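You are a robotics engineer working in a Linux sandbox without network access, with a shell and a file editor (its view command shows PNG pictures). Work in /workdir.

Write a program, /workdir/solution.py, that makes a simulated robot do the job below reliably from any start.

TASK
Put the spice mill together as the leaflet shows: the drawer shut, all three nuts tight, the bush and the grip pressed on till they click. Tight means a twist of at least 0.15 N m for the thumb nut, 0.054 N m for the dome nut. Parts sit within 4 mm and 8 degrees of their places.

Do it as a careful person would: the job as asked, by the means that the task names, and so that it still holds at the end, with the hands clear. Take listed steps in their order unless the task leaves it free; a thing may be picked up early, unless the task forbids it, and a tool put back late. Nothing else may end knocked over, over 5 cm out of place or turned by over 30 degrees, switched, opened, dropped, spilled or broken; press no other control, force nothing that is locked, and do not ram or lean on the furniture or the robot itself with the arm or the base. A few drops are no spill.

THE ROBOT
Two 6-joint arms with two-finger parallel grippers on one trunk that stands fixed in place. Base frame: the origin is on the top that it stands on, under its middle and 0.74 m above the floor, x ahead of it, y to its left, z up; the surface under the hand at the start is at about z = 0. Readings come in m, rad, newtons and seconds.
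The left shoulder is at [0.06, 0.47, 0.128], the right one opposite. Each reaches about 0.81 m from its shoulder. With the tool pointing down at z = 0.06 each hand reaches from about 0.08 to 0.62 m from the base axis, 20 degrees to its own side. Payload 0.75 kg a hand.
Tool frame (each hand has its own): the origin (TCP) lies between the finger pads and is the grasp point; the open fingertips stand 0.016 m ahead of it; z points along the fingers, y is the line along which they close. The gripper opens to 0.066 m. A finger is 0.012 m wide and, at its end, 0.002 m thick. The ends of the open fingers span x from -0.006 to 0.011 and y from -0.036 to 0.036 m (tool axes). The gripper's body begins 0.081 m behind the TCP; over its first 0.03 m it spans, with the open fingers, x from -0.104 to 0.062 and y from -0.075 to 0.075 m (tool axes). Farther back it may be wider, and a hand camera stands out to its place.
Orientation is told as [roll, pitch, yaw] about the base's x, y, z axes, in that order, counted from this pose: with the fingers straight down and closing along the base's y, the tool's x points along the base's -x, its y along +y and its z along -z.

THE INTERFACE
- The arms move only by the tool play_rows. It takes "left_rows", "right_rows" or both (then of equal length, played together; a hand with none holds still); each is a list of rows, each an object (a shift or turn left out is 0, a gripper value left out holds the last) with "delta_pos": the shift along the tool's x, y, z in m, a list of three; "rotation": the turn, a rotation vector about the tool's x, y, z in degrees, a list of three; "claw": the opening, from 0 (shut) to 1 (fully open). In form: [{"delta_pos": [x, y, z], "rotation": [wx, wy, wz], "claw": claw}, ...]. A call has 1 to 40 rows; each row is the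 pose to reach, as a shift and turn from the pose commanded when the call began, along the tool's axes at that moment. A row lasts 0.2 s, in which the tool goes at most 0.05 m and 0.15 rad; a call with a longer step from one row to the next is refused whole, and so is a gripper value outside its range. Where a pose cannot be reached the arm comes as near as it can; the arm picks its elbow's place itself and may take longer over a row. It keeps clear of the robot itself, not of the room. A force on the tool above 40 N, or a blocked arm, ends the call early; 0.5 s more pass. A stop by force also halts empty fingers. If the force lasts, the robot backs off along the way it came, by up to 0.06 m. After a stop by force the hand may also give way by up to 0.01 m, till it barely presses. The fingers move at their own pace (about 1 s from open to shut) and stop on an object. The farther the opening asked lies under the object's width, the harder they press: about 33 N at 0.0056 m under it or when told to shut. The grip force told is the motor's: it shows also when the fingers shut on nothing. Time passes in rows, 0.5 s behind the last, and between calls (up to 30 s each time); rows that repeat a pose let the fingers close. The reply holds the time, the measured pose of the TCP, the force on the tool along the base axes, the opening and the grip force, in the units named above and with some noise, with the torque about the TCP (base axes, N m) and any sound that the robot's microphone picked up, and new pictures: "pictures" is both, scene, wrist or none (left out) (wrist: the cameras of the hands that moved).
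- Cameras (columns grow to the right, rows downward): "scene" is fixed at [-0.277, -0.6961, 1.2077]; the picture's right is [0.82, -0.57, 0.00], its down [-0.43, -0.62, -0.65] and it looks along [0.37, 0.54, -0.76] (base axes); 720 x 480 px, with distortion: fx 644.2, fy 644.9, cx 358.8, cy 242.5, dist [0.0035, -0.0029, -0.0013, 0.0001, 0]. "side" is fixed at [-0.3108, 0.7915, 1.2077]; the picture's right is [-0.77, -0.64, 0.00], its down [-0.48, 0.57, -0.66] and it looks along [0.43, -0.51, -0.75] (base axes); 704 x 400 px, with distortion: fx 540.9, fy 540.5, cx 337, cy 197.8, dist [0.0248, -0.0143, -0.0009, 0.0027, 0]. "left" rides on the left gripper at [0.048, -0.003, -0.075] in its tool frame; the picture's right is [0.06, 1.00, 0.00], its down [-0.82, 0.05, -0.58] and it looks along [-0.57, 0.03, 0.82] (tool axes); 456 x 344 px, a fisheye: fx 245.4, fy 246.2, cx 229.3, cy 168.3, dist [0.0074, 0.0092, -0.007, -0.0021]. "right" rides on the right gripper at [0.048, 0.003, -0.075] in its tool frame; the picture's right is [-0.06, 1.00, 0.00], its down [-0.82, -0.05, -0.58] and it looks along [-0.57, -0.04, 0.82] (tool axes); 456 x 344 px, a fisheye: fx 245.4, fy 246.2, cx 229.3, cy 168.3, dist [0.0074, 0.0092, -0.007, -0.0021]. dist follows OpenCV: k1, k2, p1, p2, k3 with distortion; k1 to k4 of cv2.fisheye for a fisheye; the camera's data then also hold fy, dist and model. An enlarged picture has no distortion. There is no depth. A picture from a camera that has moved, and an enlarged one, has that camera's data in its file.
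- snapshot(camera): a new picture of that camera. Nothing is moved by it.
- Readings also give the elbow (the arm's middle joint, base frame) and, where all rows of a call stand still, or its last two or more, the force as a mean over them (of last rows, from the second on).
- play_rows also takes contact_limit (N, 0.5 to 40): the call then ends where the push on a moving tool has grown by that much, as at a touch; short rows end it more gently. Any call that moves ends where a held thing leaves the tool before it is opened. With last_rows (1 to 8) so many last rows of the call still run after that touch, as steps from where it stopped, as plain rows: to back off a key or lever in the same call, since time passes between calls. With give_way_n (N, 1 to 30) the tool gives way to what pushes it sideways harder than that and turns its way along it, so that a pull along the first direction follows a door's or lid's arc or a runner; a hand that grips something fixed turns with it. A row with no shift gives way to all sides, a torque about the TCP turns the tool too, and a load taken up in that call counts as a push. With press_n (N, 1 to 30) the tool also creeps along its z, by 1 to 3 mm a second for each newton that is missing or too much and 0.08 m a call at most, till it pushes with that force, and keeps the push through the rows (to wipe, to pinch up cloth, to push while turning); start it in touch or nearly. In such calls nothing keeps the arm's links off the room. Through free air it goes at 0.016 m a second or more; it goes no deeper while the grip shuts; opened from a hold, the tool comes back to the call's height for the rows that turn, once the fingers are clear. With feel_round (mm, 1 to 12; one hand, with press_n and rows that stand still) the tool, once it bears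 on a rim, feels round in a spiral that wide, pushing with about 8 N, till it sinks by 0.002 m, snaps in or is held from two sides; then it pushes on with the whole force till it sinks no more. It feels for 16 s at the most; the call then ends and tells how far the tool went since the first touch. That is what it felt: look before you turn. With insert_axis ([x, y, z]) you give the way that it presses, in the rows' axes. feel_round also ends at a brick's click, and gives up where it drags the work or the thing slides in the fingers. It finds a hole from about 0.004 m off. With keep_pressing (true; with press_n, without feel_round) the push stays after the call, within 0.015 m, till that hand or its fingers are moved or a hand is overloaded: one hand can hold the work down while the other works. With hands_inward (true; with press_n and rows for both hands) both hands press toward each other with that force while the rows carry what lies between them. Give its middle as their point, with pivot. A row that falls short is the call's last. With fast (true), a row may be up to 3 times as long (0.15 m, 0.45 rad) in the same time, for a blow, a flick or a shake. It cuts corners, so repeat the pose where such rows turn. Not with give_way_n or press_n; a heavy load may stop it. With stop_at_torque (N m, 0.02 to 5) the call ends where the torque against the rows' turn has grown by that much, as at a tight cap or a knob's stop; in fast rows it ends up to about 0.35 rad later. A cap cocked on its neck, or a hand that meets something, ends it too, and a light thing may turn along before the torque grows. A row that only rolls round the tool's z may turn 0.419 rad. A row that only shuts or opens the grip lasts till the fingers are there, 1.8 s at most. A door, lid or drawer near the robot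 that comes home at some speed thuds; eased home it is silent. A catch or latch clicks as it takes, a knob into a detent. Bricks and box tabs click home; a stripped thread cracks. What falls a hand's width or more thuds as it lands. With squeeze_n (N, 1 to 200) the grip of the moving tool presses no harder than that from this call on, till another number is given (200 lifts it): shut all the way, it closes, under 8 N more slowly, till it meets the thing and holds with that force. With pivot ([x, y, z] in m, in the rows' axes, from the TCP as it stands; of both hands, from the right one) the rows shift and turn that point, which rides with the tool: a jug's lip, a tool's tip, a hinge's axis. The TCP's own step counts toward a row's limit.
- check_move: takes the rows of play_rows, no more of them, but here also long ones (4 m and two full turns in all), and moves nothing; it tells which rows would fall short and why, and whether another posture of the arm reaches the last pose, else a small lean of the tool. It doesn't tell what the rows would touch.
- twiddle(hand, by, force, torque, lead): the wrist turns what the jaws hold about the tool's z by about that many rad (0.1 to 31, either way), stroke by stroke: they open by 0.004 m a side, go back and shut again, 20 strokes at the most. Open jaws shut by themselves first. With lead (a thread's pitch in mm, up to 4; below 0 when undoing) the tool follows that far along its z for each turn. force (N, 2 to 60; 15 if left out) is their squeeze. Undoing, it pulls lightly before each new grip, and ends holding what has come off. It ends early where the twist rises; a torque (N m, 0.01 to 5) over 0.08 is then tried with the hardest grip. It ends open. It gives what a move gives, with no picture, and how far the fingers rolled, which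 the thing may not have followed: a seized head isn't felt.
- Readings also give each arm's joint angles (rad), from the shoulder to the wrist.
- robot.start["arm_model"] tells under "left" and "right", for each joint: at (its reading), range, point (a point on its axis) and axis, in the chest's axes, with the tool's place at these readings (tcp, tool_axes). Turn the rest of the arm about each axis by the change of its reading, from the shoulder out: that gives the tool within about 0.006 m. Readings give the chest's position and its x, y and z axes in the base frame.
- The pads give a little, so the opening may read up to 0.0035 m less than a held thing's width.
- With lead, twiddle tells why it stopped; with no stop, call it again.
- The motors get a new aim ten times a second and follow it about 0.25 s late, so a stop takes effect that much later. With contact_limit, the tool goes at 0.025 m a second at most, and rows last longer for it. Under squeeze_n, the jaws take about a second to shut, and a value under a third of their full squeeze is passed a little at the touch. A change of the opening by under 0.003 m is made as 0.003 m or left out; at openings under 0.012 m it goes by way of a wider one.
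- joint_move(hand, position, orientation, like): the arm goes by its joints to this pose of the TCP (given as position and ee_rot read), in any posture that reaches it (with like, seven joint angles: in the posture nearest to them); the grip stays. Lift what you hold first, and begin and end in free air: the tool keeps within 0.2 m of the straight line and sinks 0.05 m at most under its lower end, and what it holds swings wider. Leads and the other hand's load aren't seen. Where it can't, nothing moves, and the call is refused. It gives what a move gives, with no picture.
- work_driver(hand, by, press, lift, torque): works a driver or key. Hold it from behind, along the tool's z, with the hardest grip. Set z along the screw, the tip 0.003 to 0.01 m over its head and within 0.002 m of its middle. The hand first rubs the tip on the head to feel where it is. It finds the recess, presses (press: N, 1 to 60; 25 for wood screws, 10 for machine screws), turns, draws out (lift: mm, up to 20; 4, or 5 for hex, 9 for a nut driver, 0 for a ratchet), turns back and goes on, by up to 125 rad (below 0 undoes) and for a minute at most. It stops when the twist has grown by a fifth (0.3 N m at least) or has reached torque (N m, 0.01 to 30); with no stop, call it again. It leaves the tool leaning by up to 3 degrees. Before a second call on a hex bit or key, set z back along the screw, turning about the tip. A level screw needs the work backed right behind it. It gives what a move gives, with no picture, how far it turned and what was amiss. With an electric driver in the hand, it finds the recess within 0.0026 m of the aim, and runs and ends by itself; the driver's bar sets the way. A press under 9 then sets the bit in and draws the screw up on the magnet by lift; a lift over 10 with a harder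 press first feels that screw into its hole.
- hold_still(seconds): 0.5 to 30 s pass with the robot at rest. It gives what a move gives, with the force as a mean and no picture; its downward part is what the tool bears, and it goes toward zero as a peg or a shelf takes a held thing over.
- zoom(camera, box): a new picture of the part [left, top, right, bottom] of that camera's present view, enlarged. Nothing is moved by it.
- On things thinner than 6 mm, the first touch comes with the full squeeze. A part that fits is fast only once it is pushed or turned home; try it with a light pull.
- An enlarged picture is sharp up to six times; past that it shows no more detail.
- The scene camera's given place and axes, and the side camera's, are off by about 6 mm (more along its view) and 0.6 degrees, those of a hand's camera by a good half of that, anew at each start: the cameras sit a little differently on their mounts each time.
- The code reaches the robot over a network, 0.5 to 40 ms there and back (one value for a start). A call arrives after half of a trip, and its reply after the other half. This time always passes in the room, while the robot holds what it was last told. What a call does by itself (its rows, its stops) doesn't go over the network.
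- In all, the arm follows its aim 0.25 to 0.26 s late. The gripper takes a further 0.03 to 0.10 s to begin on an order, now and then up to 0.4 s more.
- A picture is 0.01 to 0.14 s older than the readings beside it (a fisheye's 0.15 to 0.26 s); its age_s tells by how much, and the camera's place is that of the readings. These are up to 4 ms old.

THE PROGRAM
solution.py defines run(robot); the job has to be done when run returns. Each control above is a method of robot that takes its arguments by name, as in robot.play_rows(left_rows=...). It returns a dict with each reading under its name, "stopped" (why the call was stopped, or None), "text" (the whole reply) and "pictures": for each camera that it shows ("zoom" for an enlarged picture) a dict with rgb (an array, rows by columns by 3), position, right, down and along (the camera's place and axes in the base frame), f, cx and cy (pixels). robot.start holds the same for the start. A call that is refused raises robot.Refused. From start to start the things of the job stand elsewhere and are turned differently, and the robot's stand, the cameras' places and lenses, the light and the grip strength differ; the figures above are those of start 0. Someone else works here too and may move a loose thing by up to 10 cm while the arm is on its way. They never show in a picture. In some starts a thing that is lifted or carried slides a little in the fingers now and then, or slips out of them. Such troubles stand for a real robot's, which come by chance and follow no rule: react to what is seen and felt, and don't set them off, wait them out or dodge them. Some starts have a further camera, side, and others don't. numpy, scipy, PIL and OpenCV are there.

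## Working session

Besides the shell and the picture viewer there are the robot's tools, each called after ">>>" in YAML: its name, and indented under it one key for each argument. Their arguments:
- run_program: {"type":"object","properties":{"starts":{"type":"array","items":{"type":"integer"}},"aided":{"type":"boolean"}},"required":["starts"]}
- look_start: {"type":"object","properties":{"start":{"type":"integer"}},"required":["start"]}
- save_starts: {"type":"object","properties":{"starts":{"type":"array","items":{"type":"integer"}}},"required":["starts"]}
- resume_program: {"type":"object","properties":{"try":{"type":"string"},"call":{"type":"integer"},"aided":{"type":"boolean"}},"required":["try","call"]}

Start 0 reads:
t: 0.0
left_position: [0.3964, 0.4694, 0.2747]
left_ee_rot: [0.002, 0.015, 0.0]
left_contact_force: [-0.5, -0.4, 0.8]
left_torque: [0.0, 0.0, 0.02]
left_opening: 0.0659
left_gripper_force: 0.1
left_joint angles: [0.003, -0.056, 0.0, 1.482, -0.002, 1.731, 0.002]
left_elbow: [0.103, 0.47, 0.431]
right_position: [0.3416, -0.3129, 0.28]
right_ee_rot: [-0.007, 0.012, 0.003]
right_contact_force: [0.1, 0.5, -0.1]
right_torque: [0.0, 0.0, 0.0]
right_opening: 0.0659
right_gripper_force: 0.1
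right_joint angles: [0.51, -0.099, 0.0, 1.513, 0.0, 1.744, 0.506]
right_elbow: [0.0858, -0.4561, 0.432]
chest position: [-0.0001, 0.0, 0.128]
chest axes: [[1.0, 0.0, 0.0], [0.0, 1.0, 0.0], [0.0, 0.0, 1.0]]
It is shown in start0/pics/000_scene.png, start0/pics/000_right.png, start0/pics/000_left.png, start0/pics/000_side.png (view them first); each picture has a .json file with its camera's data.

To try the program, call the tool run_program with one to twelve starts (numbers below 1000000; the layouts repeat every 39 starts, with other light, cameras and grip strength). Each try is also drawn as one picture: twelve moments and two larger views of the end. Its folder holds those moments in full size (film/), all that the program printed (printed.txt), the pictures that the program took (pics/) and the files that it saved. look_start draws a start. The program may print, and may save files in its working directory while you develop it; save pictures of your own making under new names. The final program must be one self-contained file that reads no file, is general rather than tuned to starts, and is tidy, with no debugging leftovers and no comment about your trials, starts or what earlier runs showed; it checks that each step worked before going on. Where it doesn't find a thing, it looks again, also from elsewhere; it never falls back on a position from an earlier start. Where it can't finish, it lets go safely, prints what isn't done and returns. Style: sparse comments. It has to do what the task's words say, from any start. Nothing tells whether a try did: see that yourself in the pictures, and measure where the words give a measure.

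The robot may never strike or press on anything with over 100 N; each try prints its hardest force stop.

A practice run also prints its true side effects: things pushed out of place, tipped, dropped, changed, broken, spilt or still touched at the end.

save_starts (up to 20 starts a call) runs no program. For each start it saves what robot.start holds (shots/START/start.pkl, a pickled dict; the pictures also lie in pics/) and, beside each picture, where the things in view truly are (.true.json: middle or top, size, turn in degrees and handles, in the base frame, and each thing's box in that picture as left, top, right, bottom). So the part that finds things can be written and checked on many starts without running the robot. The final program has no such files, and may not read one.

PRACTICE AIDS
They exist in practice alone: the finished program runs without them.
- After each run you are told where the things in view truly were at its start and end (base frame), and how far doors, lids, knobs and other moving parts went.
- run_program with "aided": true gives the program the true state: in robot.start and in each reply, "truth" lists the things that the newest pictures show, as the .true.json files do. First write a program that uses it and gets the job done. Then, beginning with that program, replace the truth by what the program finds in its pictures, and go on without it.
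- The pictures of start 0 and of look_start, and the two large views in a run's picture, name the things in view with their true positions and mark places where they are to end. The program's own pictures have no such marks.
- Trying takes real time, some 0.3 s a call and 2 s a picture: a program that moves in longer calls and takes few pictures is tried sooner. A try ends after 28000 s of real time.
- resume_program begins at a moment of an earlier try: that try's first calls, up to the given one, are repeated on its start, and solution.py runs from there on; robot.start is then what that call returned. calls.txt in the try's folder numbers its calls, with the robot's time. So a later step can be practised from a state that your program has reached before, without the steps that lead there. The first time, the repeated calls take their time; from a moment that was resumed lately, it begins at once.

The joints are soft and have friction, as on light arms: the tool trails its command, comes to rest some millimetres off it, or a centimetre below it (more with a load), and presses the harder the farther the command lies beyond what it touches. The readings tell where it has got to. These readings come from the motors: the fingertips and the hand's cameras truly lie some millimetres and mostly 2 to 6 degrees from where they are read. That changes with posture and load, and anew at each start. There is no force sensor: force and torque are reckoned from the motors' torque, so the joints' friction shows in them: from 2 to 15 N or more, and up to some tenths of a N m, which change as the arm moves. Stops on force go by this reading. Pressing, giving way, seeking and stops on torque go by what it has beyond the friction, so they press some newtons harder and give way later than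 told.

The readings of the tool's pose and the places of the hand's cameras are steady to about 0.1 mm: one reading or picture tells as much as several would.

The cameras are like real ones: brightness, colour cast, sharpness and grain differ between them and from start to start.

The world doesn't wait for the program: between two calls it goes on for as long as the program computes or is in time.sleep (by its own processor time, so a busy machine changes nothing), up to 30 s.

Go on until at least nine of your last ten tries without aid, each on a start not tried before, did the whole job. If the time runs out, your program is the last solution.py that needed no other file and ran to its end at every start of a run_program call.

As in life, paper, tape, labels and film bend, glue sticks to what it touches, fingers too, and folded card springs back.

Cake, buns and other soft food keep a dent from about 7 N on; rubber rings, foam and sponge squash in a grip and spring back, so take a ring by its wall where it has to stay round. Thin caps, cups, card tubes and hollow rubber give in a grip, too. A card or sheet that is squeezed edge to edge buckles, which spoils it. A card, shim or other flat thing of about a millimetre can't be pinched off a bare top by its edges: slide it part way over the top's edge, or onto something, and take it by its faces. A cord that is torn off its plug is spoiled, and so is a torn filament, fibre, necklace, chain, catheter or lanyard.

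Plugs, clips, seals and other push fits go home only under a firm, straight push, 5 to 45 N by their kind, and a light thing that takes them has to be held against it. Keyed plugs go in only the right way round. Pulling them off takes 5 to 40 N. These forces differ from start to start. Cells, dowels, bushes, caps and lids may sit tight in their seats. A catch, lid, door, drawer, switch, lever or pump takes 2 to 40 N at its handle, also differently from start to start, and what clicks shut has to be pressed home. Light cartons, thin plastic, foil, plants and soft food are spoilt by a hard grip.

```bash
cd /workdir; ls -laR . | head -50; cat start0/pics/*.json; nproc; free -g; python3 -V
```

```text
.:
total 16
drwxr-xr-x  4 agent agent 4096 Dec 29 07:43 .
drwxr-xr-x 22 root  root  4096 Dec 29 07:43 ..
drwxr-xr-x  2 agent agent 4096 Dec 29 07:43 pics
drwxr-xr-x  3 agent agent 4096 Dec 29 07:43 start0

./pics:
total 8
drwxr-xr-x 2 agent agent 4096 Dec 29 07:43 .
drwxr-xr-x 4 agent agent 4096 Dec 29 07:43 ..

./start0:
total 12
drwxr-xr-x 3 agent agent 4096 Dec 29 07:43 .
drwxr-xr-x 4 agent agent 4096 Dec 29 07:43 ..
drwxr-xr-x 2 agent agent 4096 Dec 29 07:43 pics

./start0/pics:
total 1444
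drwxr-xr-x 2 agent agent   4096 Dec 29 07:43 .
drwxr-xr-x 3 agent agent   4096 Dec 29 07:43 ..
-rw-r--r-- 1 agent agent    270 Jan  1  1970 000_left.json
-rw-r--r-- 1 agent agent 183146 Jan  1  1970 000_left.png
-rw-r--r-- 1 agent agent    277 Jan  1  1970 000_right.json
-rw-r--r-- 1 agent agent 226379 Jan  1  1970 000_right.png
-rw-r--r-- 1 agent agent    277 Jan  1  1970 000_scene.json
-rw-r--r-- 1 agent agent 544808 Jan  1  1970 000_scene.png
-rw-r--r-- 1 agent agent    279 Jan  1  1970 000_side.json
-rw-r--r-- 1 agent agent 489630 Jan  1  1970 000_side.png
{"position": [0.3496, 0.466, 0.35], "right": [-0.0595, 0.9982, 0.0049], "down": [0.8251, 0.0464, 0.563], "along": [0.5618, 0.0375, -0.8264], "f": 245.4, "cx": 229.3, "cy": 168.3, "fy": 246.2, "dist": [0.0074, 0.0092, -0.007, -0.0021], "model": "fisheye", "age_s": 0.195}{"position": [0.2947, -0.3098, 0.3562], "right": [0.0568, 0.9984, -0.0064], "down": [0.8234, -0.0432, 0.5659], "along": [0.5647, -0.0374, -0.8245], "f": 245.4, "cx": 229.3, "cy": 168.3, "fy": 246.2, "dist": [0.0074, 0.0092, -0.007, -0.0021], "model": "fisheye", "age_s": 0.185}{"position": [-0.277, -0.6961, 1.2077], "right": [0.8225, -0.5688, 0.0], "down": [-0.4312, -0.6235, -0.6521], "along": [0.371, 0.5364, -0.7581], "f": 644.2, "cx": 358.8, "cy": 242.5, "fy": 644.9, "dist": [0.0035, -0.0029, -0.0013, 0.0001, 0], "model": "radial", "age_s": 0.036}{"position": [-0.3108, 0.7915, 1.2077], "right": [-0.7655, -0.6434, 0.0], "down": [-0.4827, 0.5744, -0.6611], "along": [0.4254, -0.5061, -0.7503], "f": 540.9, "cx": 337.0, "cy": 197.8, "fy": 540.5, "dist": [0.0248, -0.0143, -0.0009, 0.0027, 0], "model": "radial", "age_s": 0.022}2
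               total        used        free      shared  buff/cache   available
Mem:               3           0           3           0           0           3
Swap:              0           0           0
Python 3.13.15
```

View /workdir/start0/pics/000_scene.png

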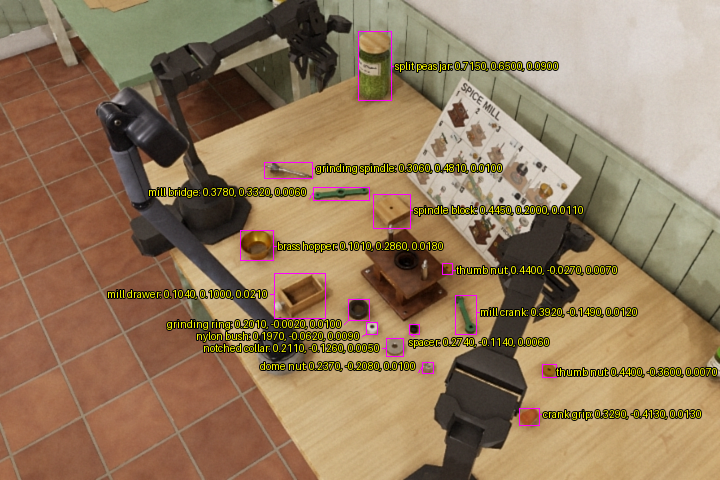

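View /workdir/start0/pics/000_right.png

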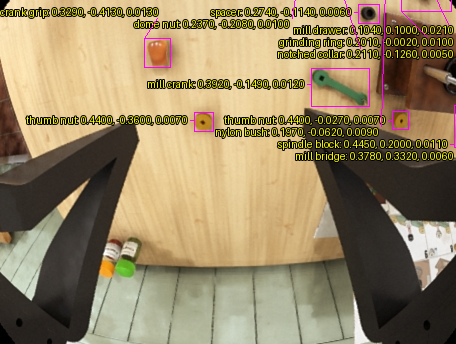

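View /workdir/start0/pics/000_left.png

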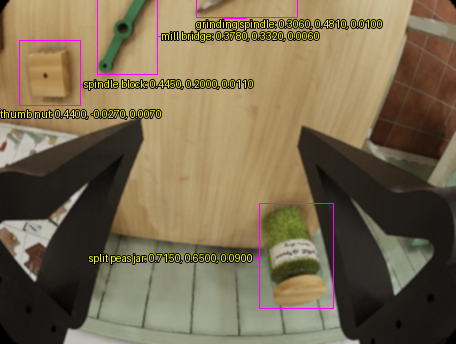

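View /workdir/start0/pics/000_side.png

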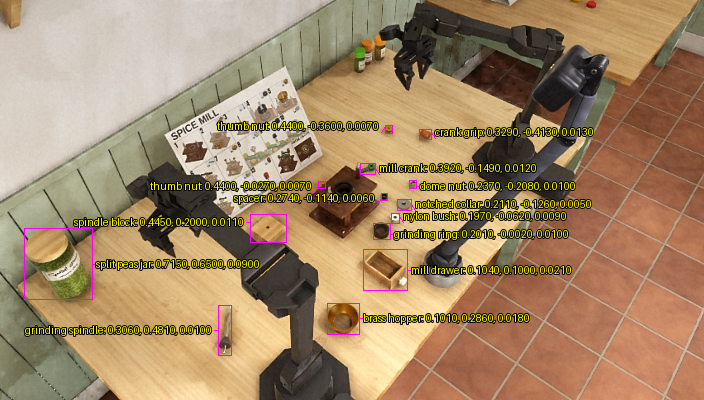

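```bash
cd /workdir; cat > solution.py <<'EOF'
import numpy as np
from PIL import Image
def run(robot):
    print({k:v for k,v in robot.start.items() if k not in ('pictures',)})
    print(dir(robot))
    for cam,box in [('scene',[400,70,590,280]),('scene',[420,75,520,175]),('scene',[490,120,590,220]),('scene',[400,140,500,240]),('scene',[345,215,465,335]),('side',[150,60,340,220]),('side',[160,90,260,170]),('side',[230,60,330,140]),('side',[180,140,280,220]),('side',[240,110,340,190]),('side',[295,150,395,250])]:
        r=robot.zoom(camera=cam,box=box)
        p=r['pictures']['zoom']
        print({k:(v if k!='rgb' else v.shape) for k,v in p.items()})
    print(r['text'])
EOF
```

```text
(no output)
```

>>> run_program:
  starts: [0]
  aided: true

```text
start 0: the program ran to its end; ended at 0 s after 11 calls; force stops 0; side effects: none; picture: runs/001_start0/film.png
truly, at the start (base frame, m): mill drawer middle [0.104, 0.1, 0.021], turned -91.0 degrees; grinding spindle middle [0.306, 0.481, 0.01], turned 40.0 degrees; grinding ring middle [0.201, -0.002, 0.01], turned -79.0 degrees; brass hopper middle [0.101, 0.286, 0.018], turned -2.0 degrees; mill bridge middle [0.378, 0.332, 0.006], turned 153.0 degrees; spacer middle [0.274, -0.114, 0.006], turned -139.0 degrees; notched collar middle [0.211, -0.126, 0.005], turned 119.0 degrees; mill crank middle [0.392, -0.149, 0.012], turned 67.0 degrees; thumb nut middle [0.44, -0.027, 0.007], turned 46.0 degrees; thumb nut middle [0.44, -0.36, 0.007], turned -18.0 degrees; nylon bush middle [0.197, -0.062, 0.009], turned 127.0 degrees; dome nut middle [0.237, -0.208, 0.01], turned -45.0 degrees; crank grip middle [0.329, -0.413, 0.013], turned -1.0 degrees; spindle block middle [0.445, 0.2,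 0.011], turned -90.0 degrees; split peas jar middle [0.715, 0.65, 0.09], turned -85.0 degrees
truly, at the end (base frame, m): mill drawer middle [0.104, 0.1, 0.021], turned -91.0 degrees; grinding spindle middle [0.306, 0.481, 0.01], turned 40.0 degrees; grinding ring middle [0.201, -0.002, 0.01], turned -79.0 degrees; brass hopper middle [0.101, 0.286, 0.018], turned -2.0 degrees; mill bridge middle [0.378, 0.332, 0.006], turned 153.0 degrees; spacer middle [0.274, -0.114, 0.006], turned -139.0 degrees; notched collar middle [0.211, -0.126, 0.005], turned 119.0 degrees; mill crank middle [0.392, -0.149, 0.012], turned 67.0 degrees; thumb nut middle [0.44, -0.027, 0.007], turned 46.0 degrees; thumb nut middle [0.44, -0.36, 0.007], turned -18.0 degrees; nylon bush middle [0.197, -0.062, 0.009], turned 127.0 degrees; dome nut middle [0.237, -0.208, 0.01], turned -45.0 degrees; crank grip middle [0.329, -0.413, 0.013], turned -1.0 degrees; spindle block middle [0.445, 0.2, 0.011], turned -90.0 degrees; split peas jar middle [0.715, 0.65, 0.09], turned -85.0 degrees
array([ 0.371 ,  0.5364, -0.7581]), 'f': 3111.8, 'cx': -176.8, 'cy': 807.2, 'age_s': 0.036, 'rgb': (482, 720, 3)}
{'position': array([-0.277 , -0.6961,  1.2077]), 'right': array([ 0.8225, -0.5688,  0.    ]), 'down': array([-0.4312, -0.6235, -0.6521]), 'along': array([ 0.371 ,  0.5364, -0.7581]), 'f': 3111.8, 'cx': -514.9, 'cy': 590.0, 'age_s': 0.043, 'rgb': (482, 720, 3)}
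{'position': array([-0.277 , -0.6961,  1.2077]), 'right': array([ 0.8225, -0.5688,  0.    ]), 'down': array([-0.4312, -0.6235, -0.6521]), 'along': array([ 0.371 ,  0.5364, -0.7581]), 'f': 3109.2, 'cx': -80.3, 'cy': 493.8, 'age_s': 0.05, 'rgb': (482, 720, 3)}
{'position': array([-0.277 , -0.6961,  1.2077]), 'right': array([ 0.8225, -0.5688,  0.    ]), 'down': array([-0.4312, -0.6235, -0.6521]), 'along': array([ 0.371 ,  0.5364, -0.7581]), 'f': 2590.6, 'cx': 174.0, 'cy': 110.4, 'age_s': 0.023, 'rgb': (482, 720, 3)}
{'position': array([-0.3108,  0.7915,  1.2077]), 'right': array([-0.7655, -0.6434,  0.    ]), 'down': array([-0.4827,  0.5744, -0.6611]), 'along': array([ 0.4254, -0.5061, -0.7503]), 'f': 1342.2, 'cx': 580.2, 'cy': 341.4, 'age_s': 0.049, 'rgb': (397, 704, 3)}
{'position': array([-0.3108,  0.7915,  1.2077]), 'right': array([-0.7655, -0.6434,  0.    ]), 'down': array([-0.4827,  0.5744, -0.6611]), 'along': array([ 0.4254, -0.5061, -0.7503]), 'f': 2682.9, 'cx': 981.9, 'cy': 534.3, 'age_s': 0.022, 'rgb': (397, 704, 3)}
{'position': array([-0.3108,  0.7915,  1.2077]), 'right': array([-0.7655, -0.6434,  0.    ]), 'down': array([-0.4827,  0.5744, -0.6611]), 'along': array([ 0.4254, -0.5061, -0.7503]), 'f': 2688.4, 'cx': 635.4, 'cy': 683.9, 'age_s': 0.029, 'rgb': (397, 704, 3)}
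{'position': array([-0.3108,  0.7915,  1.2077]), 'right': array([-0.7655, -0.6434,  0.    ]), 'down': array([-0.4827,  0.5744, -0.6611]), 'along': array([ 0.4254, -0.5061, -0.7503]), 'f': 2680.1, 'cx': 882.5, 'cy': 286.2, 'age_s': 0.035, 'rgb': (397, 704, 3)}
{'position': array([-0.3108,  0.7915,  1.2077]), 'right': array([-0.7655, -0.6434,  0.    ]), 'down': array([-0.4827,  0.5744, -0.6611]), 'along': array([ 0.4254, -0.5061, -0.7503]), 'f': 2682.9, 'cx': 585.3, 'cy': 435.2, 'age_s': 0.032, 'rgb': (397, 704, 3)}
{'position': array([-0.3108,  0.7915,  1.2077]), 'right': array([-0.7655, -0.6434,  0.    ]), 'down': array([-0.4827,  0.5744, -0.6611]), 'along': array([ 0.4254, -0.5061, -0.7503]), 'f': 2145.0, 'cx': 320.3, 'cy': 189.5, 'age_s': 0.049, 'rgb': (397, 704, 3)}
3.97 times; it has an f, cx and cy of its own
```

>>> save_starts:
  starts: [0,1,2,3,4,5,6,7,8,9,10,11,12,13,14,15,16,17,18,19]

```text
shots/0: start.pkl, pics/000_scene.true.json, pics/000_right.true.json, pics/000_left.true.json, pics/000_side.true.json
shots/1: start.pkl, pics/000_scene.true.json, pics/000_right.true.json, pics/000_left.true.json, pics/000_side.true.json
shots/2: start.pkl, pics/000_scene.true.json, pics/000_right.true.json, pics/000_left.true.json, pics/000_side.true.json
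shots/3: start.pkl, pics/000_scene.true.json, pics/000_right.true.json, pics/000_left.true.json, pics/000_side.true.json
shots/4: start.pkl, pics/000_scene.true.json, pics/000_right.true.json, pics/000_left.true.json, pics/000_side.true.json
shots/5: start.pkl, pics/000_scene.true.json, pics/000_right.true.json, pics/000_left.true.json, pics/000_side.true.json
shots/6: start.pkl, pics/000_scene.true.json, pics/000_right.true.json, pics/000_left.true.json, pics/000_side.true.json
shots/7: start.pkl, pics/000_scene.true.json, pics/000_right.true.json, pics/000_left.true.json, pics/000_side.true.json
shots/8: start.pkl, pics/000_scene.true.json, pics/000_right.true.json, pics/000_left.true.json, pics/000_side.true.json
shots/9: start.pkl, pics/000_scene.true.json, pics/000_right.true.json, pics/000_left.true.json, pics/000_side.true.json
shots/10: start.pkl, pics/000_scene.true.json, pics/000_right.true.json, pics/000_left.true.json, pics/000_side.true.json
shots/11: start.pkl, pics/000_scene.true.json, pics/000_right.true.json, pics/000_left.true.json, pics/000_side.true.json
shots/12: start.pkl, pics/000_scene.true.json, pics/000_right.true.json, pics/000_left.true.json, pics/000_side.true.json
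shots/13: start.pkl, pics/000_scene.true.json, pics/000_right.true.json, pics/000_left.true.json, pics/000_side.true.json
shots/14: start.pkl, pics/000_scene.true.json, pics/000_right.true.json, pics/000_left.true.json, pics/000_side.true.json
shots/15: start.pkl, pics/000_scene.true.json, pics/000_right.true.json, pics/000_left.true.json, pics/000_side.true.json
shots/16: start.pkl, pics/000_scene.true.json, pics/000_right.true.json, pics/000_left.true.json, pics/000_side.true.json
shots/17: start.pkl, pics/000_scene.true.json, pics/000_right.true.json, pics/000_left.true.json, pics/000_side.true.json
shots/18: start.pkl, pics/000_scene.true.json, pics/000_right.true.json, pics/000_left.true.json, pics/000_side.true.json
shots/19: start.pkl, pics/000_scene.true.json, pics/000_right.true.json, pics/000_left.true.json, pics/000_side.true.json
```

```bash
cd /workdir; ls -R runs/001_start0 | head -60; head -c 6000 runs/001_start0/printed.txt; echo; cat shots/0/pics/000_scene.true.json; cat runs/001_start0/calls.txt; pip list 2>/dev/null; which gcc g++ cc clang
```

```text
runs/001_start0:
calls.txt
film
film.png
pics
printed.txt
solution.py

runs/001_start0/film:
00_0s.png
01_0s.png
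02_0s.png
03_0s.png
04_0s.png
05_0s.png
06_0s.png
07_0s.png
08_0s.png
09_0s.png
10_0s.png
11_0s.png

runs/001_start0/pics:
000_left.json
000_left.png
000_right.json
000_right.png
000_scene.json
000_scene.png
000_side.json
000_side.png
001_zoom.json
001_zoom.png
002_zoom.json
002_zoom.png
003_zoom.json
003_zoom.png
004_zoom.json
004_zoom.png
005_zoom.json
005_zoom.png
006_zoom.json
006_zoom.png
007_zoom.json
007_zoom.png
008_zoom.json
008_zoom.png
009_zoom.json
009_zoom.png
010_zoom.json
010_zoom.png
011_zoom.json
011_zoom.png
{'stopped': None, 'text': 't: 0.0\nleft_position: [0.3964, 0.4694, 0.2747]\nleft_ee_rot: [0.002, 0.015, 0.0]\nleft_contact_force: [-0.5, -0.4, 0.8]\nleft_torque: [0.0, 0.0, 0.02]\nleft_opening: 0.0659\nleft_gripper_force: 0.1\nleft_joint angles: [0.003, -0.056, 0.0, 1.482, -0.002, 1.731, 0.002]\nleft_elbow: [0.103, 0.47, 0.431]\nright_position: [0.3416, -0.3129, 0.28]\nright_ee_rot: [-0.007, 0.012, 0.003]\nright_contact_force: [0.1, 0.5, -0.1]\nright_torque: [0.0, 0.0, 0.0]\nright_opening: 0.0659\nright_gripper_force: 0.1\nright_joint angles: [0.51, -0.099, 0.0, 1.513, 0.0, 1.744, 0.506]\nright_elbow: [0.0858, -0.4561, 0.432]\nchest position: [-0.0001, 0.0, 0.128]\nchest axes: [[1.0, 0.0, 0.0], [0.0, 1.0, 0.0], [0.0, 0.0, 1.0]]', 't': 0.0, 'left_position': [0.3964, 0.4694, 0.2747], 'left_ee_rot': [0.002, 0.015, 0.0], 'left_contact_force': [-0.5, -0.4, 0.8], 'left_torque': [0.0, 0.0, 0.02], 'left_opening': 0.0659, 'left_gripper_force': 0.1, 'left_joint angles': [0.003, -0.056, 0.0, 1.482, -0.002, 1.731, 0.002], 'left_elbow': [0.103, 0.47, 0.431], 'right_position': [0.3416, -0.3129, 0.28], 'right_ee_rot': [-0.007, 0.012, 0.003], 'right_contact_force': [0.1, 0.5, -0.1], 'right_torque': [0.0, 0.0, 0.0], 'right_opening': 0.0659, 'right_gripper_force': 0.1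, 'right_joint angles': [0.51, -0.099, 0.0, 1.513, 0.0, 1.744, 0.506], 'right_elbow': [0.0858, -0.4561, 0.432], 'chest position': [-0.0001, 0.0, 0.128], 'chest axes': [[1.0, 0.0, 0.0], [0.0, 1.0, 0.0], [0.0, 0.0, 1.0]], 'truth': [{'name': 'mill drawer', 'centre': [0.104, 0.1, 0.021], 'size': [0.064, 0.114, 0.042], 'yaw': -91.0, 'tilt': 0, 'foot_top_z': [0.0, 0.042]}, {'name': 'grinding spindle', 'centre': [0.306, 0.481, 0.01], 'size': [0.03, 0.03, 0.137], 'yaw': 40.0, 'tilt': 96, 'foot_top_z': [-0.015, 0.035]}, {'name': 'grinding ring', 'centre': [0.201, -0.002, 0.01], 'size': [0.046, 0.044, 0.019], 'yaw': -79.0, 'tilt': 0, 'foot_top_z': [0.0, 0.019]}, {'name': 'brass hopper', 'centre': [0.101, 0.286, 0.018], 'size': [0.079, 0.079, 0.035], 'yaw': -2.0, 'tilt': 0, 'foot_top_z': [0.0, 0.035]}, {'name': 'mill bridge', 'centre': [0.378, 0.332, 0.006], 'size': [0.146, 0.027, 0.011], 'yaw': 153.0, 'tilt': 0, 'foot_top_z': [0.0, 0.011]}, {'name': 'spacer', 'centre': [0.274, -0.114, 0.006], 'size': [0.02, 0.019, 0.011], 'yaw': -139.0, 'tilt': 0, 'foot_top_z': [0.0, 0.011]}, {'name': 'notched collar', 'centre': [0.211, -0.126, 0.005], 'size': [0.04, 0.038, 0.009], 'yaw': 119.0, 'tilt': 0, 'foot_top_z': [0.0, 0.009]}, {'name': 'mill crank', 'centre': [0.392, -0.149, 0.012], 'size': [0.102, 0.024, 0.024], 'yaw': 67.0, 'tilt': 0, 'foot_top_z': [0.0, 0.024]}, {'name': 'thumb nut', 'centre': [0.44, -0.027, 0.007], 'size': [0.027, 0.026, 0.014], 'yaw': 46.0, 'tilt': 0, 'foot_top_z': [0.0, 0.014]}, {'name': 'thumb nut', 'centre': [0.44, -0.36, 0.007], 'size': [0.027, 0.026, 0.014], 'yaw': -18.0, 'tilt': 0, 'foot_top_z': [0.0, 0.014]}, {'name': 'nylon bush', 'centre': [0.197, -0.062, 0.009], 'size': [0.025, 0.024, 0.017], 'yaw': 127.0, 'tilt': 0, 'foot_top_z': [0.0, 0.017]}, {'name': 'dome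 nut', 'centre': [0.237, -0.208, 0.01], 'size': [0.022, 0.021, 0.019], 'yaw': -45.0, 'tilt': 0, 'foot_top_z': [0.0, 0.019]}, {'name': 'crank grip', 'centre': [0.329, -0.413, 0.013], 'size': [0.028, 0.028, 0.034], 'yaw': -1.0, 'tilt': 85, 'foot_top_z': [-0.002, 0.029]}, {'name': 'spindle block', 'centre': [0.445, 0.2, 0.011], 'size': [0.07, 0.07, 0.022], 'yaw': -90.0, 'tilt': 0, 'foot_top_z': [0.0, 0.022]}, {'name': 'split peas jar', 'centre': [0.715, 0.65, 0.09], 'size': [0.096, 0.096, 0.18], 'yaw': -85.0, 'tilt': 0, 'foot_top_z': [0.0, 0.18]}], 'arm_model': {'left': {'at': [0.00314, -0.05637, 0.0, 1.48196, -0.00227, 1.73154, 0.00192], 'range': [[-3.05433, 3.05433], [-1.81514, 1.22173], [0.0, 0.0], [0.03491, 3.10669], [-3.05433, 3.05433], [-1.8326, 2.19911], [-3.05433, 3.05433]], 'point': [[0.06, 0.47, -0.048], [0.06, 0.47, 0.0], [0.06, 0.47, 0.0], [0.1025, 0.4699, 0.3029], [0.3004, 0.4693, 0.3318], [0.3994, 0.4689, 0.3463], [0.3978, 0.4692, 0.2416]], 'axis': [[0.0, 0.0, -1.0], [0.0031, 1.0, 0.0], [0.0, 0.0, 0.0], [0.0031, 1.0, 0.0], [-0.9895, 0.0031, -0.1447], [0.0028, 1.0, 0.0022], [0.0156, -0.0023, 0.9999]], 'slides': [False, False, False, False, False, False, False], 'tcp': [0.3963, 0.4694, 0.1466], 'tool_axes': [[-0.9999, 0.0, 0.0148], [0.0, 1.0, 0.0023], [-0.0148, 0.0023, -0.9999]]}, 'right': {'at': [0.50999, -0.10036, 0.0, 1.51268, -0.00052, 1.74393, 0.50597], 'range': [[-3.05433, 3.05433], [-1.81514, 1.22173], [0.0, 0.0], [0.03491, 3.10669], [-3.05433, 3.05433], [-1.8326, 2.19911], [-3.05433, 3.05433]], 'point': [[0.06, -0.47, -0.048], [0.06, -0.47, 0.0], [0.06, -0.47, 0.0], [0.0855, -0.4557, 0.3045], [0.2579, -0.3593, 0.336], [0.3441, -0.3111, 0.3518], [0.3427, -0.3119, 0.2471]], 'axis': [[0.0, 0.0, 1.0], [-0.4881, 0.8728, 0.0], [0.0, 0.0, 0.0], [-0.4881, 0.8728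, 0.0], [0.8618, 0.482, 0.1578], [-0.4881, 0.8728, -0.0006], [-0.0126, -0.0077, -0.9999]], 'slides': [False, False, False, False, False, False, False], 'tcp': [0.3416, -0.3127, 0.1521], 'tool_axes': [[-0.9999, -0.003, 0.0118], [-0.0031, 1.0, -0.0076], [-0.0118, -0.0077, -0.9999]]}}}
['Refused', '__class__', '__delattr__', '__dict__', '__dir__', '__doc__', '__eq__', '__firstlineno__', '__format__', '__ge__', '__getattr__', '__getattribute__', '__getstate__', '__gt__', '__hash__', '__init__', '__init_subclass__', '__le__', '__lt__', '__module__', '__ne__', '__new__', '__reduce__', '__reduce_ex__', '__repr__', '__setattr__', '__sizeof__', '__static_attributes__', '__str__', '__subclasshook__', '__weakref__', '_answer', '_n', 'start']
{'position': array([-0.277 , -0.6961,  1.2077]), 'right': array([ 0.8225, -0.5688,  0.    ]), 'down': array([-0.4312, -0.6235, -0.6521]), 'along': array([ 0.371 ,  0.5364, -0.7581]), 'f': 1481.6, 'cx': 46.8, 'cy': 395.7, 'age_s': 0.03, 'rgb': (482, 720, 3)}
{'position': array([-0.277 , -0.6961,  1.2077]), 'right': array([ 0.8225, -0.5688,  0.    ]), 'down': array([-0.4312, -0.6235, 
{"time_s": 0.0, "things": [{"name": "mill drawer", "centre": [0.104, 0.1, 0.021], "size": [0.064, 0.114, 0.042], "yaw": -91.0, "tilt": 0, "foot_top_z": [0.0, 0.042], "box": [274, 273, 325, 318]}, {"name": "grinding spindle", "centre": [0.306, 0.481, 0.01], "size": [0.03, 0.03, 0.137], "yaw": 40.0, "tilt": 96, "foot_top_z": [-0.015, 0.035], "box": [264, 162, 312, 178]}, {"name": "grinding ring", "centre": [0.201, -0.002, 0.01], "size": [0.046, 0.044, 0.019], "yaw": -79.0, "tilt": 0, "foot_top_z": [0.0, 0.019], "box": [348, 299, 369, 320]}, {"name": "brass hopper", "centre": [0.101, 0.286, 0.018], "size": [0.079, 0.079, 0.035], "yaw": -2.0, "tilt": 0, "foot_top_z": [0.0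, 0.035], "box": [240, 230, 273, 260]}, {"name": "mill bridge", "centre": [0.378, 0.332, 0.006], "size": [0.146, 0.027, 0.011], "yaw": 153.0, "tilt": 0, "foot_top_z": [0.0, 0.011], "box": [313, 187, 369, 200]}, {"name": "spacer", "centre": [0.274, -0.114, 0.006], "size": [0.02, 0.019, 0.011], "yaw": -139.0, "tilt": 0, "foot_top_z": [0.0, 0.011], "box": [409, 324, 419, 334]}, {"name": "notched collar", "centre": [0.211, -0.126, 0.005], "size": [0.04, 0.038, 0.009], "yaw": 119.0, "tilt": 0, "foot_top_z": [0.0, 0.009], "box": [386, 338, 403, 356]}, {"name": "mill crank", "centre": [0.392, -0.149, 0.012], "size": [0.102, 0.024, 0.024], "yaw": 67.0, "tilt": 0, "foot_top_z": [0.0, 0.024], "box": [455, 295, 476, 334]}, {"name": "thumb nut", "centre": [0.44, -0.027, 0.007], "size": [0.027, 0.026, 0.014], "yaw": 46.0, "tilt": 0, "foot_top_z": [0.0, 0.014], "box": [442, 263, 452, 274]}, {"name": "thumb nut", "centre": [0.44, -0.36, 0.007], "size": [0.027, 0.026, 0.014], "yaw": -18.0, "tilt": 0, "foot_top_z": [0.0, 0.014], "box": [542, 364, 556, 377]}, {"name": "nylon bush", "centre": [0.197, -0.062, 0.009], "size": [0.025, 0.024, 0.017], "yaw": 127.0, "tilt": 0, "foot_top_z": [0.0, 0.017], "box": [366, 322, 377, 334]}, {"name": "dome nut", "centre": [0.237, -0.208, 0.01], "size": [0.022, 0.021, 0.019], "yaw": -45.0, "tilt": 0, "foot_top_z": [0.0, 0.019], "box": [422, 362, 433, 373]}, {"name": "crank grip", "centre": [0.329, -0.413, 0.013], "size": [0.028, 0.028, 0.034], "yaw": -1.0, "tilt": 85, "foot_top_z": [-0.002, 0.029], "box": [519, 408, 539, 425]}, {"name": "spindle block", "centre": [0.445, 0.2, 0.011], "size": [0.07, 0.07, 0.022], "yaw": -90.0, "tilt": 0, "foot_top_z": [0.0, 0.022], "box": [373, 194, 410, 228]}, {"name": "split peas jar", "centre": [0.715, 0.65, 0.09], "size":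 [0.096, 0.096, 0.18], "yaw": -85.0, "tilt": 0, "foot_top_z": [0.0, 0.18], "box": [358, 31, 391, 100]}]}1 0.1 s zoom
2 0.1 s zoom
3 0.1 s zoom
4 0.2 s zoom
5 0.2 s zoom
6 0.3 s zoom
7 0.3 s zoom
8 0.3 s zoom
9 0.4 s zoom
10 0.4 s zoom
11 0.5 s zoomwhich: no gcc in (/usr/local/sbin:/usr/local/bin:/usr/sbin:/usr/bin:/sbin:/bin)
which: no g++ in (/usr/local/sbin:/usr/local/bin:/usr/sbin:/usr/bin:/sbin:/bin)
which: no cc in (/usr/local/sbin:/usr/local/bin:/usr/sbin:/usr/bin:/sbin:/bin)
which: no clang in (/usr/local/sbin:/usr/local/bin:/usr/sbin:/usr/bin:/sbin:/bin)
```

View /workdir/runs/001_start0/film.png

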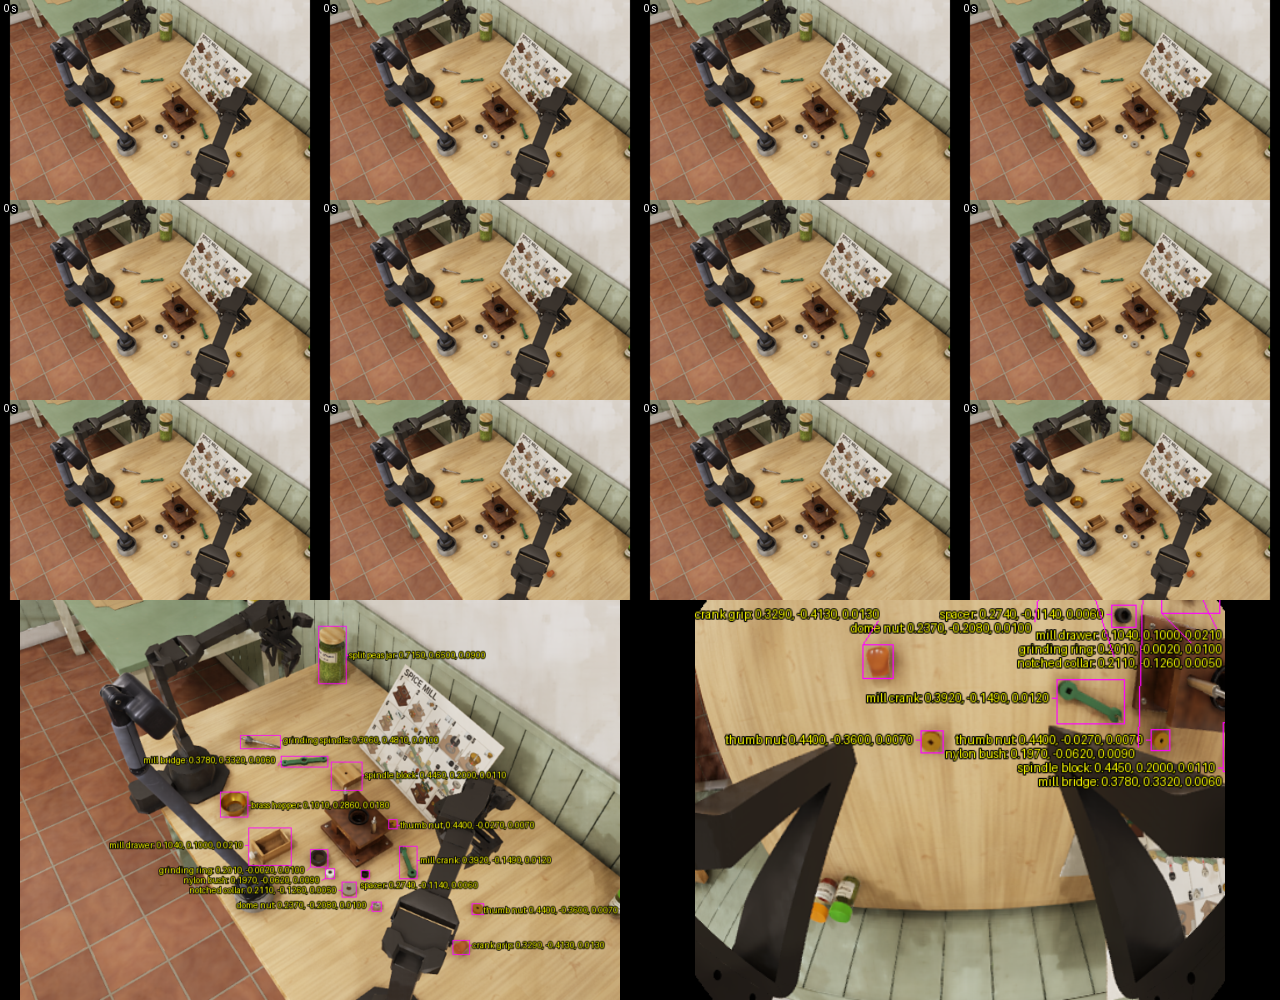

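View /workdir/runs/001_start0/pics/001_zoom.png

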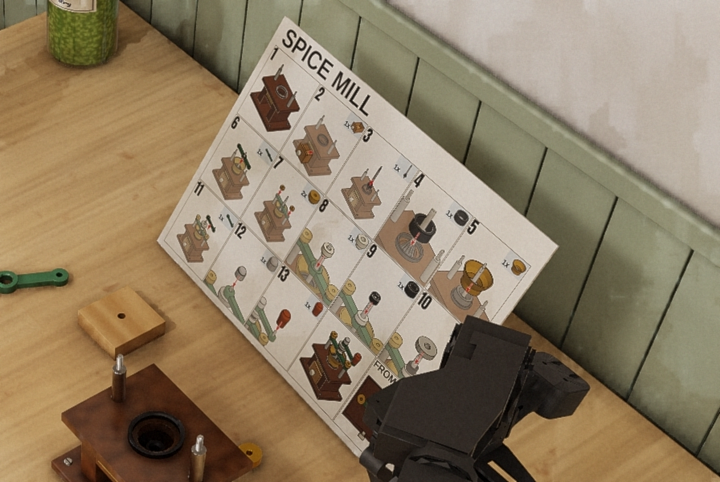

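View /workdir/runs/001_start0/pics/006_zoom.png

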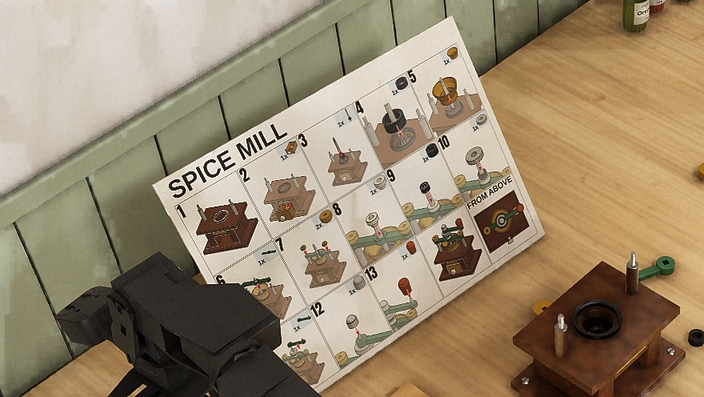

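View /workdir/runs/001_start0/pics/005_zoom.png

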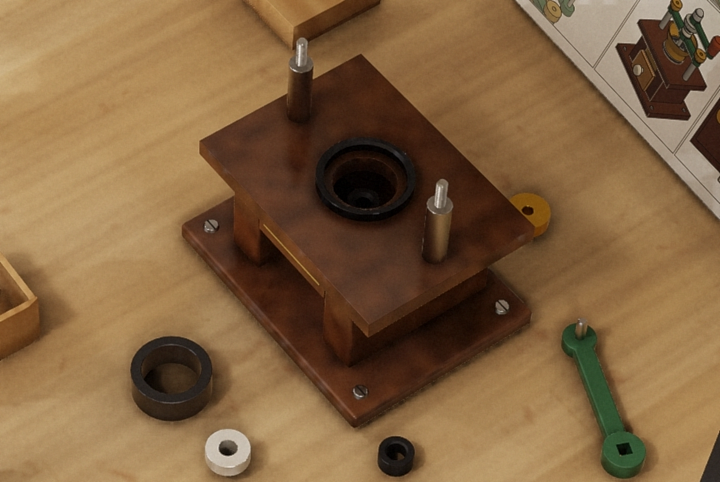

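View /workdir/runs/001_start0/pics/011_zoom.png

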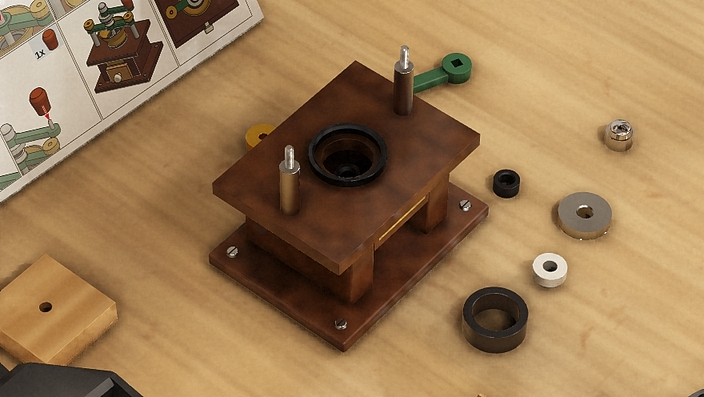

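View /workdir/runs/001_start0/pics/008_zoom.png

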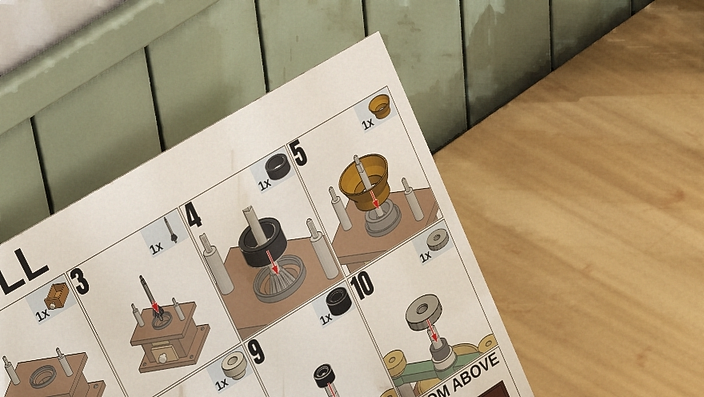

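View /workdir/runs/001_start0/pics/010_zoom.png

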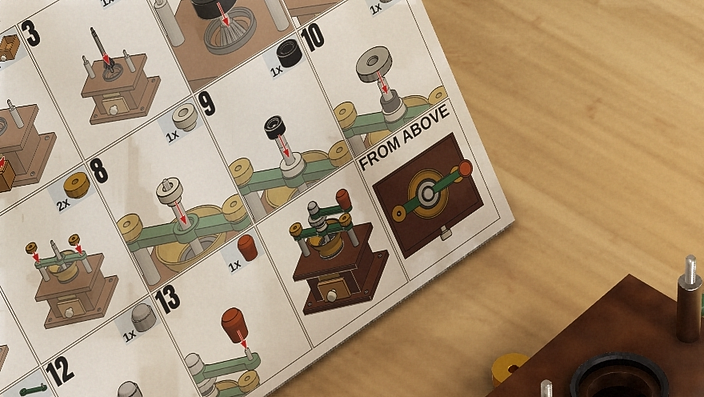

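>>> save_starts:
  starts: [20,21,22,23,24,25,26,27,28,29,30,31,32,33,34,35,36,37,38,39]

```text
shots/20: start.pkl, pics/000_scene.true.json, pics/000_right.true.json, pics/000_left.true.json, pics/000_side.true.json
shots/21: start.pkl, pics/000_scene.true.json, pics/000_right.true.json, pics/000_left.true.json, pics/000_side.true.json
shots/22: start.pkl, pics/000_scene.true.json, pics/000_right.true.json, pics/000_left.true.json, pics/000_side.true.json
shots/23: start.pkl, pics/000_scene.true.json, pics/000_right.true.json, pics/000_left.true.json, pics/000_side.true.json
shots/24: start.pkl, pics/000_scene.true.json, pics/000_right.true.json, pics/000_left.true.json, pics/000_side.true.json
shots/25: start.pkl, pics/000_scene.true.json, pics/000_right.true.json, pics/000_left.true.json, pics/000_side.true.json
shots/26: start.pkl, pics/000_scene.true.json, pics/000_right.true.json, pics/000_left.true.json, pics/000_side.true.json
shots/27: start.pkl, pics/000_scene.true.json, pics/000_right.true.json, pics/000_left.true.json, pics/000_side.true.json
shots/28: start.pkl, pics/000_scene.true.json, pics/000_right.true.json, pics/000_left.true.json, pics/000_side.true.json
shots/29: start.pkl, pics/000_scene.true.json, pics/000_right.true.json, pics/000_left.true.json, pics/000_side.true.json
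shots/30: start.pkl, pics/000_scene.true.json, pics/000_right.true.json, pics/000_left.true.json, pics/000_side.true.json
shots/31: start.pkl, pics/000_scene.true.json, pics/000_right.true.json, pics/000_left.true.json, pics/000_side.true.json
shots/32: start.pkl, pics/000_scene.true.json, pics/000_right.true.json, pics/000_left.true.json, pics/000_side.true.json
shots/33: start.pkl, pics/000_scene.true.json, pics/000_right.true.json, pics/000_left.true.json, pics/000_side.true.json
shots/34: start.pkl, pics/000_scene.true.json, pics/000_right.true.json, pics/000_left.true.json, pics/000_side.true.json
shots/35: start.pkl, pics/000_scene.true.json, pics/000_right.true.json, pics/000_left.true.json, pics/000_side.true.json
shots/36: start.pkl, pics/000_scene.true.json, pics/000_right.true.json, pics/000_left.true.json, pics/000_side.true.json
shots/37: start.pkl, pics/000_scene.true.json, pics/000_right.true.json, pics/000_left.true.json, pics/000_side.true.json
shots/38: start.pkl, pics/000_scene.true.json, pics/000_right.true.json, pics/000_left.true.json, pics/000_side.true.json
shots/39: start.pkl, pics/000_scene.true.json, pics/000_right.true.json, pics/000_left.true.json, pics/000_side.true.json
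```

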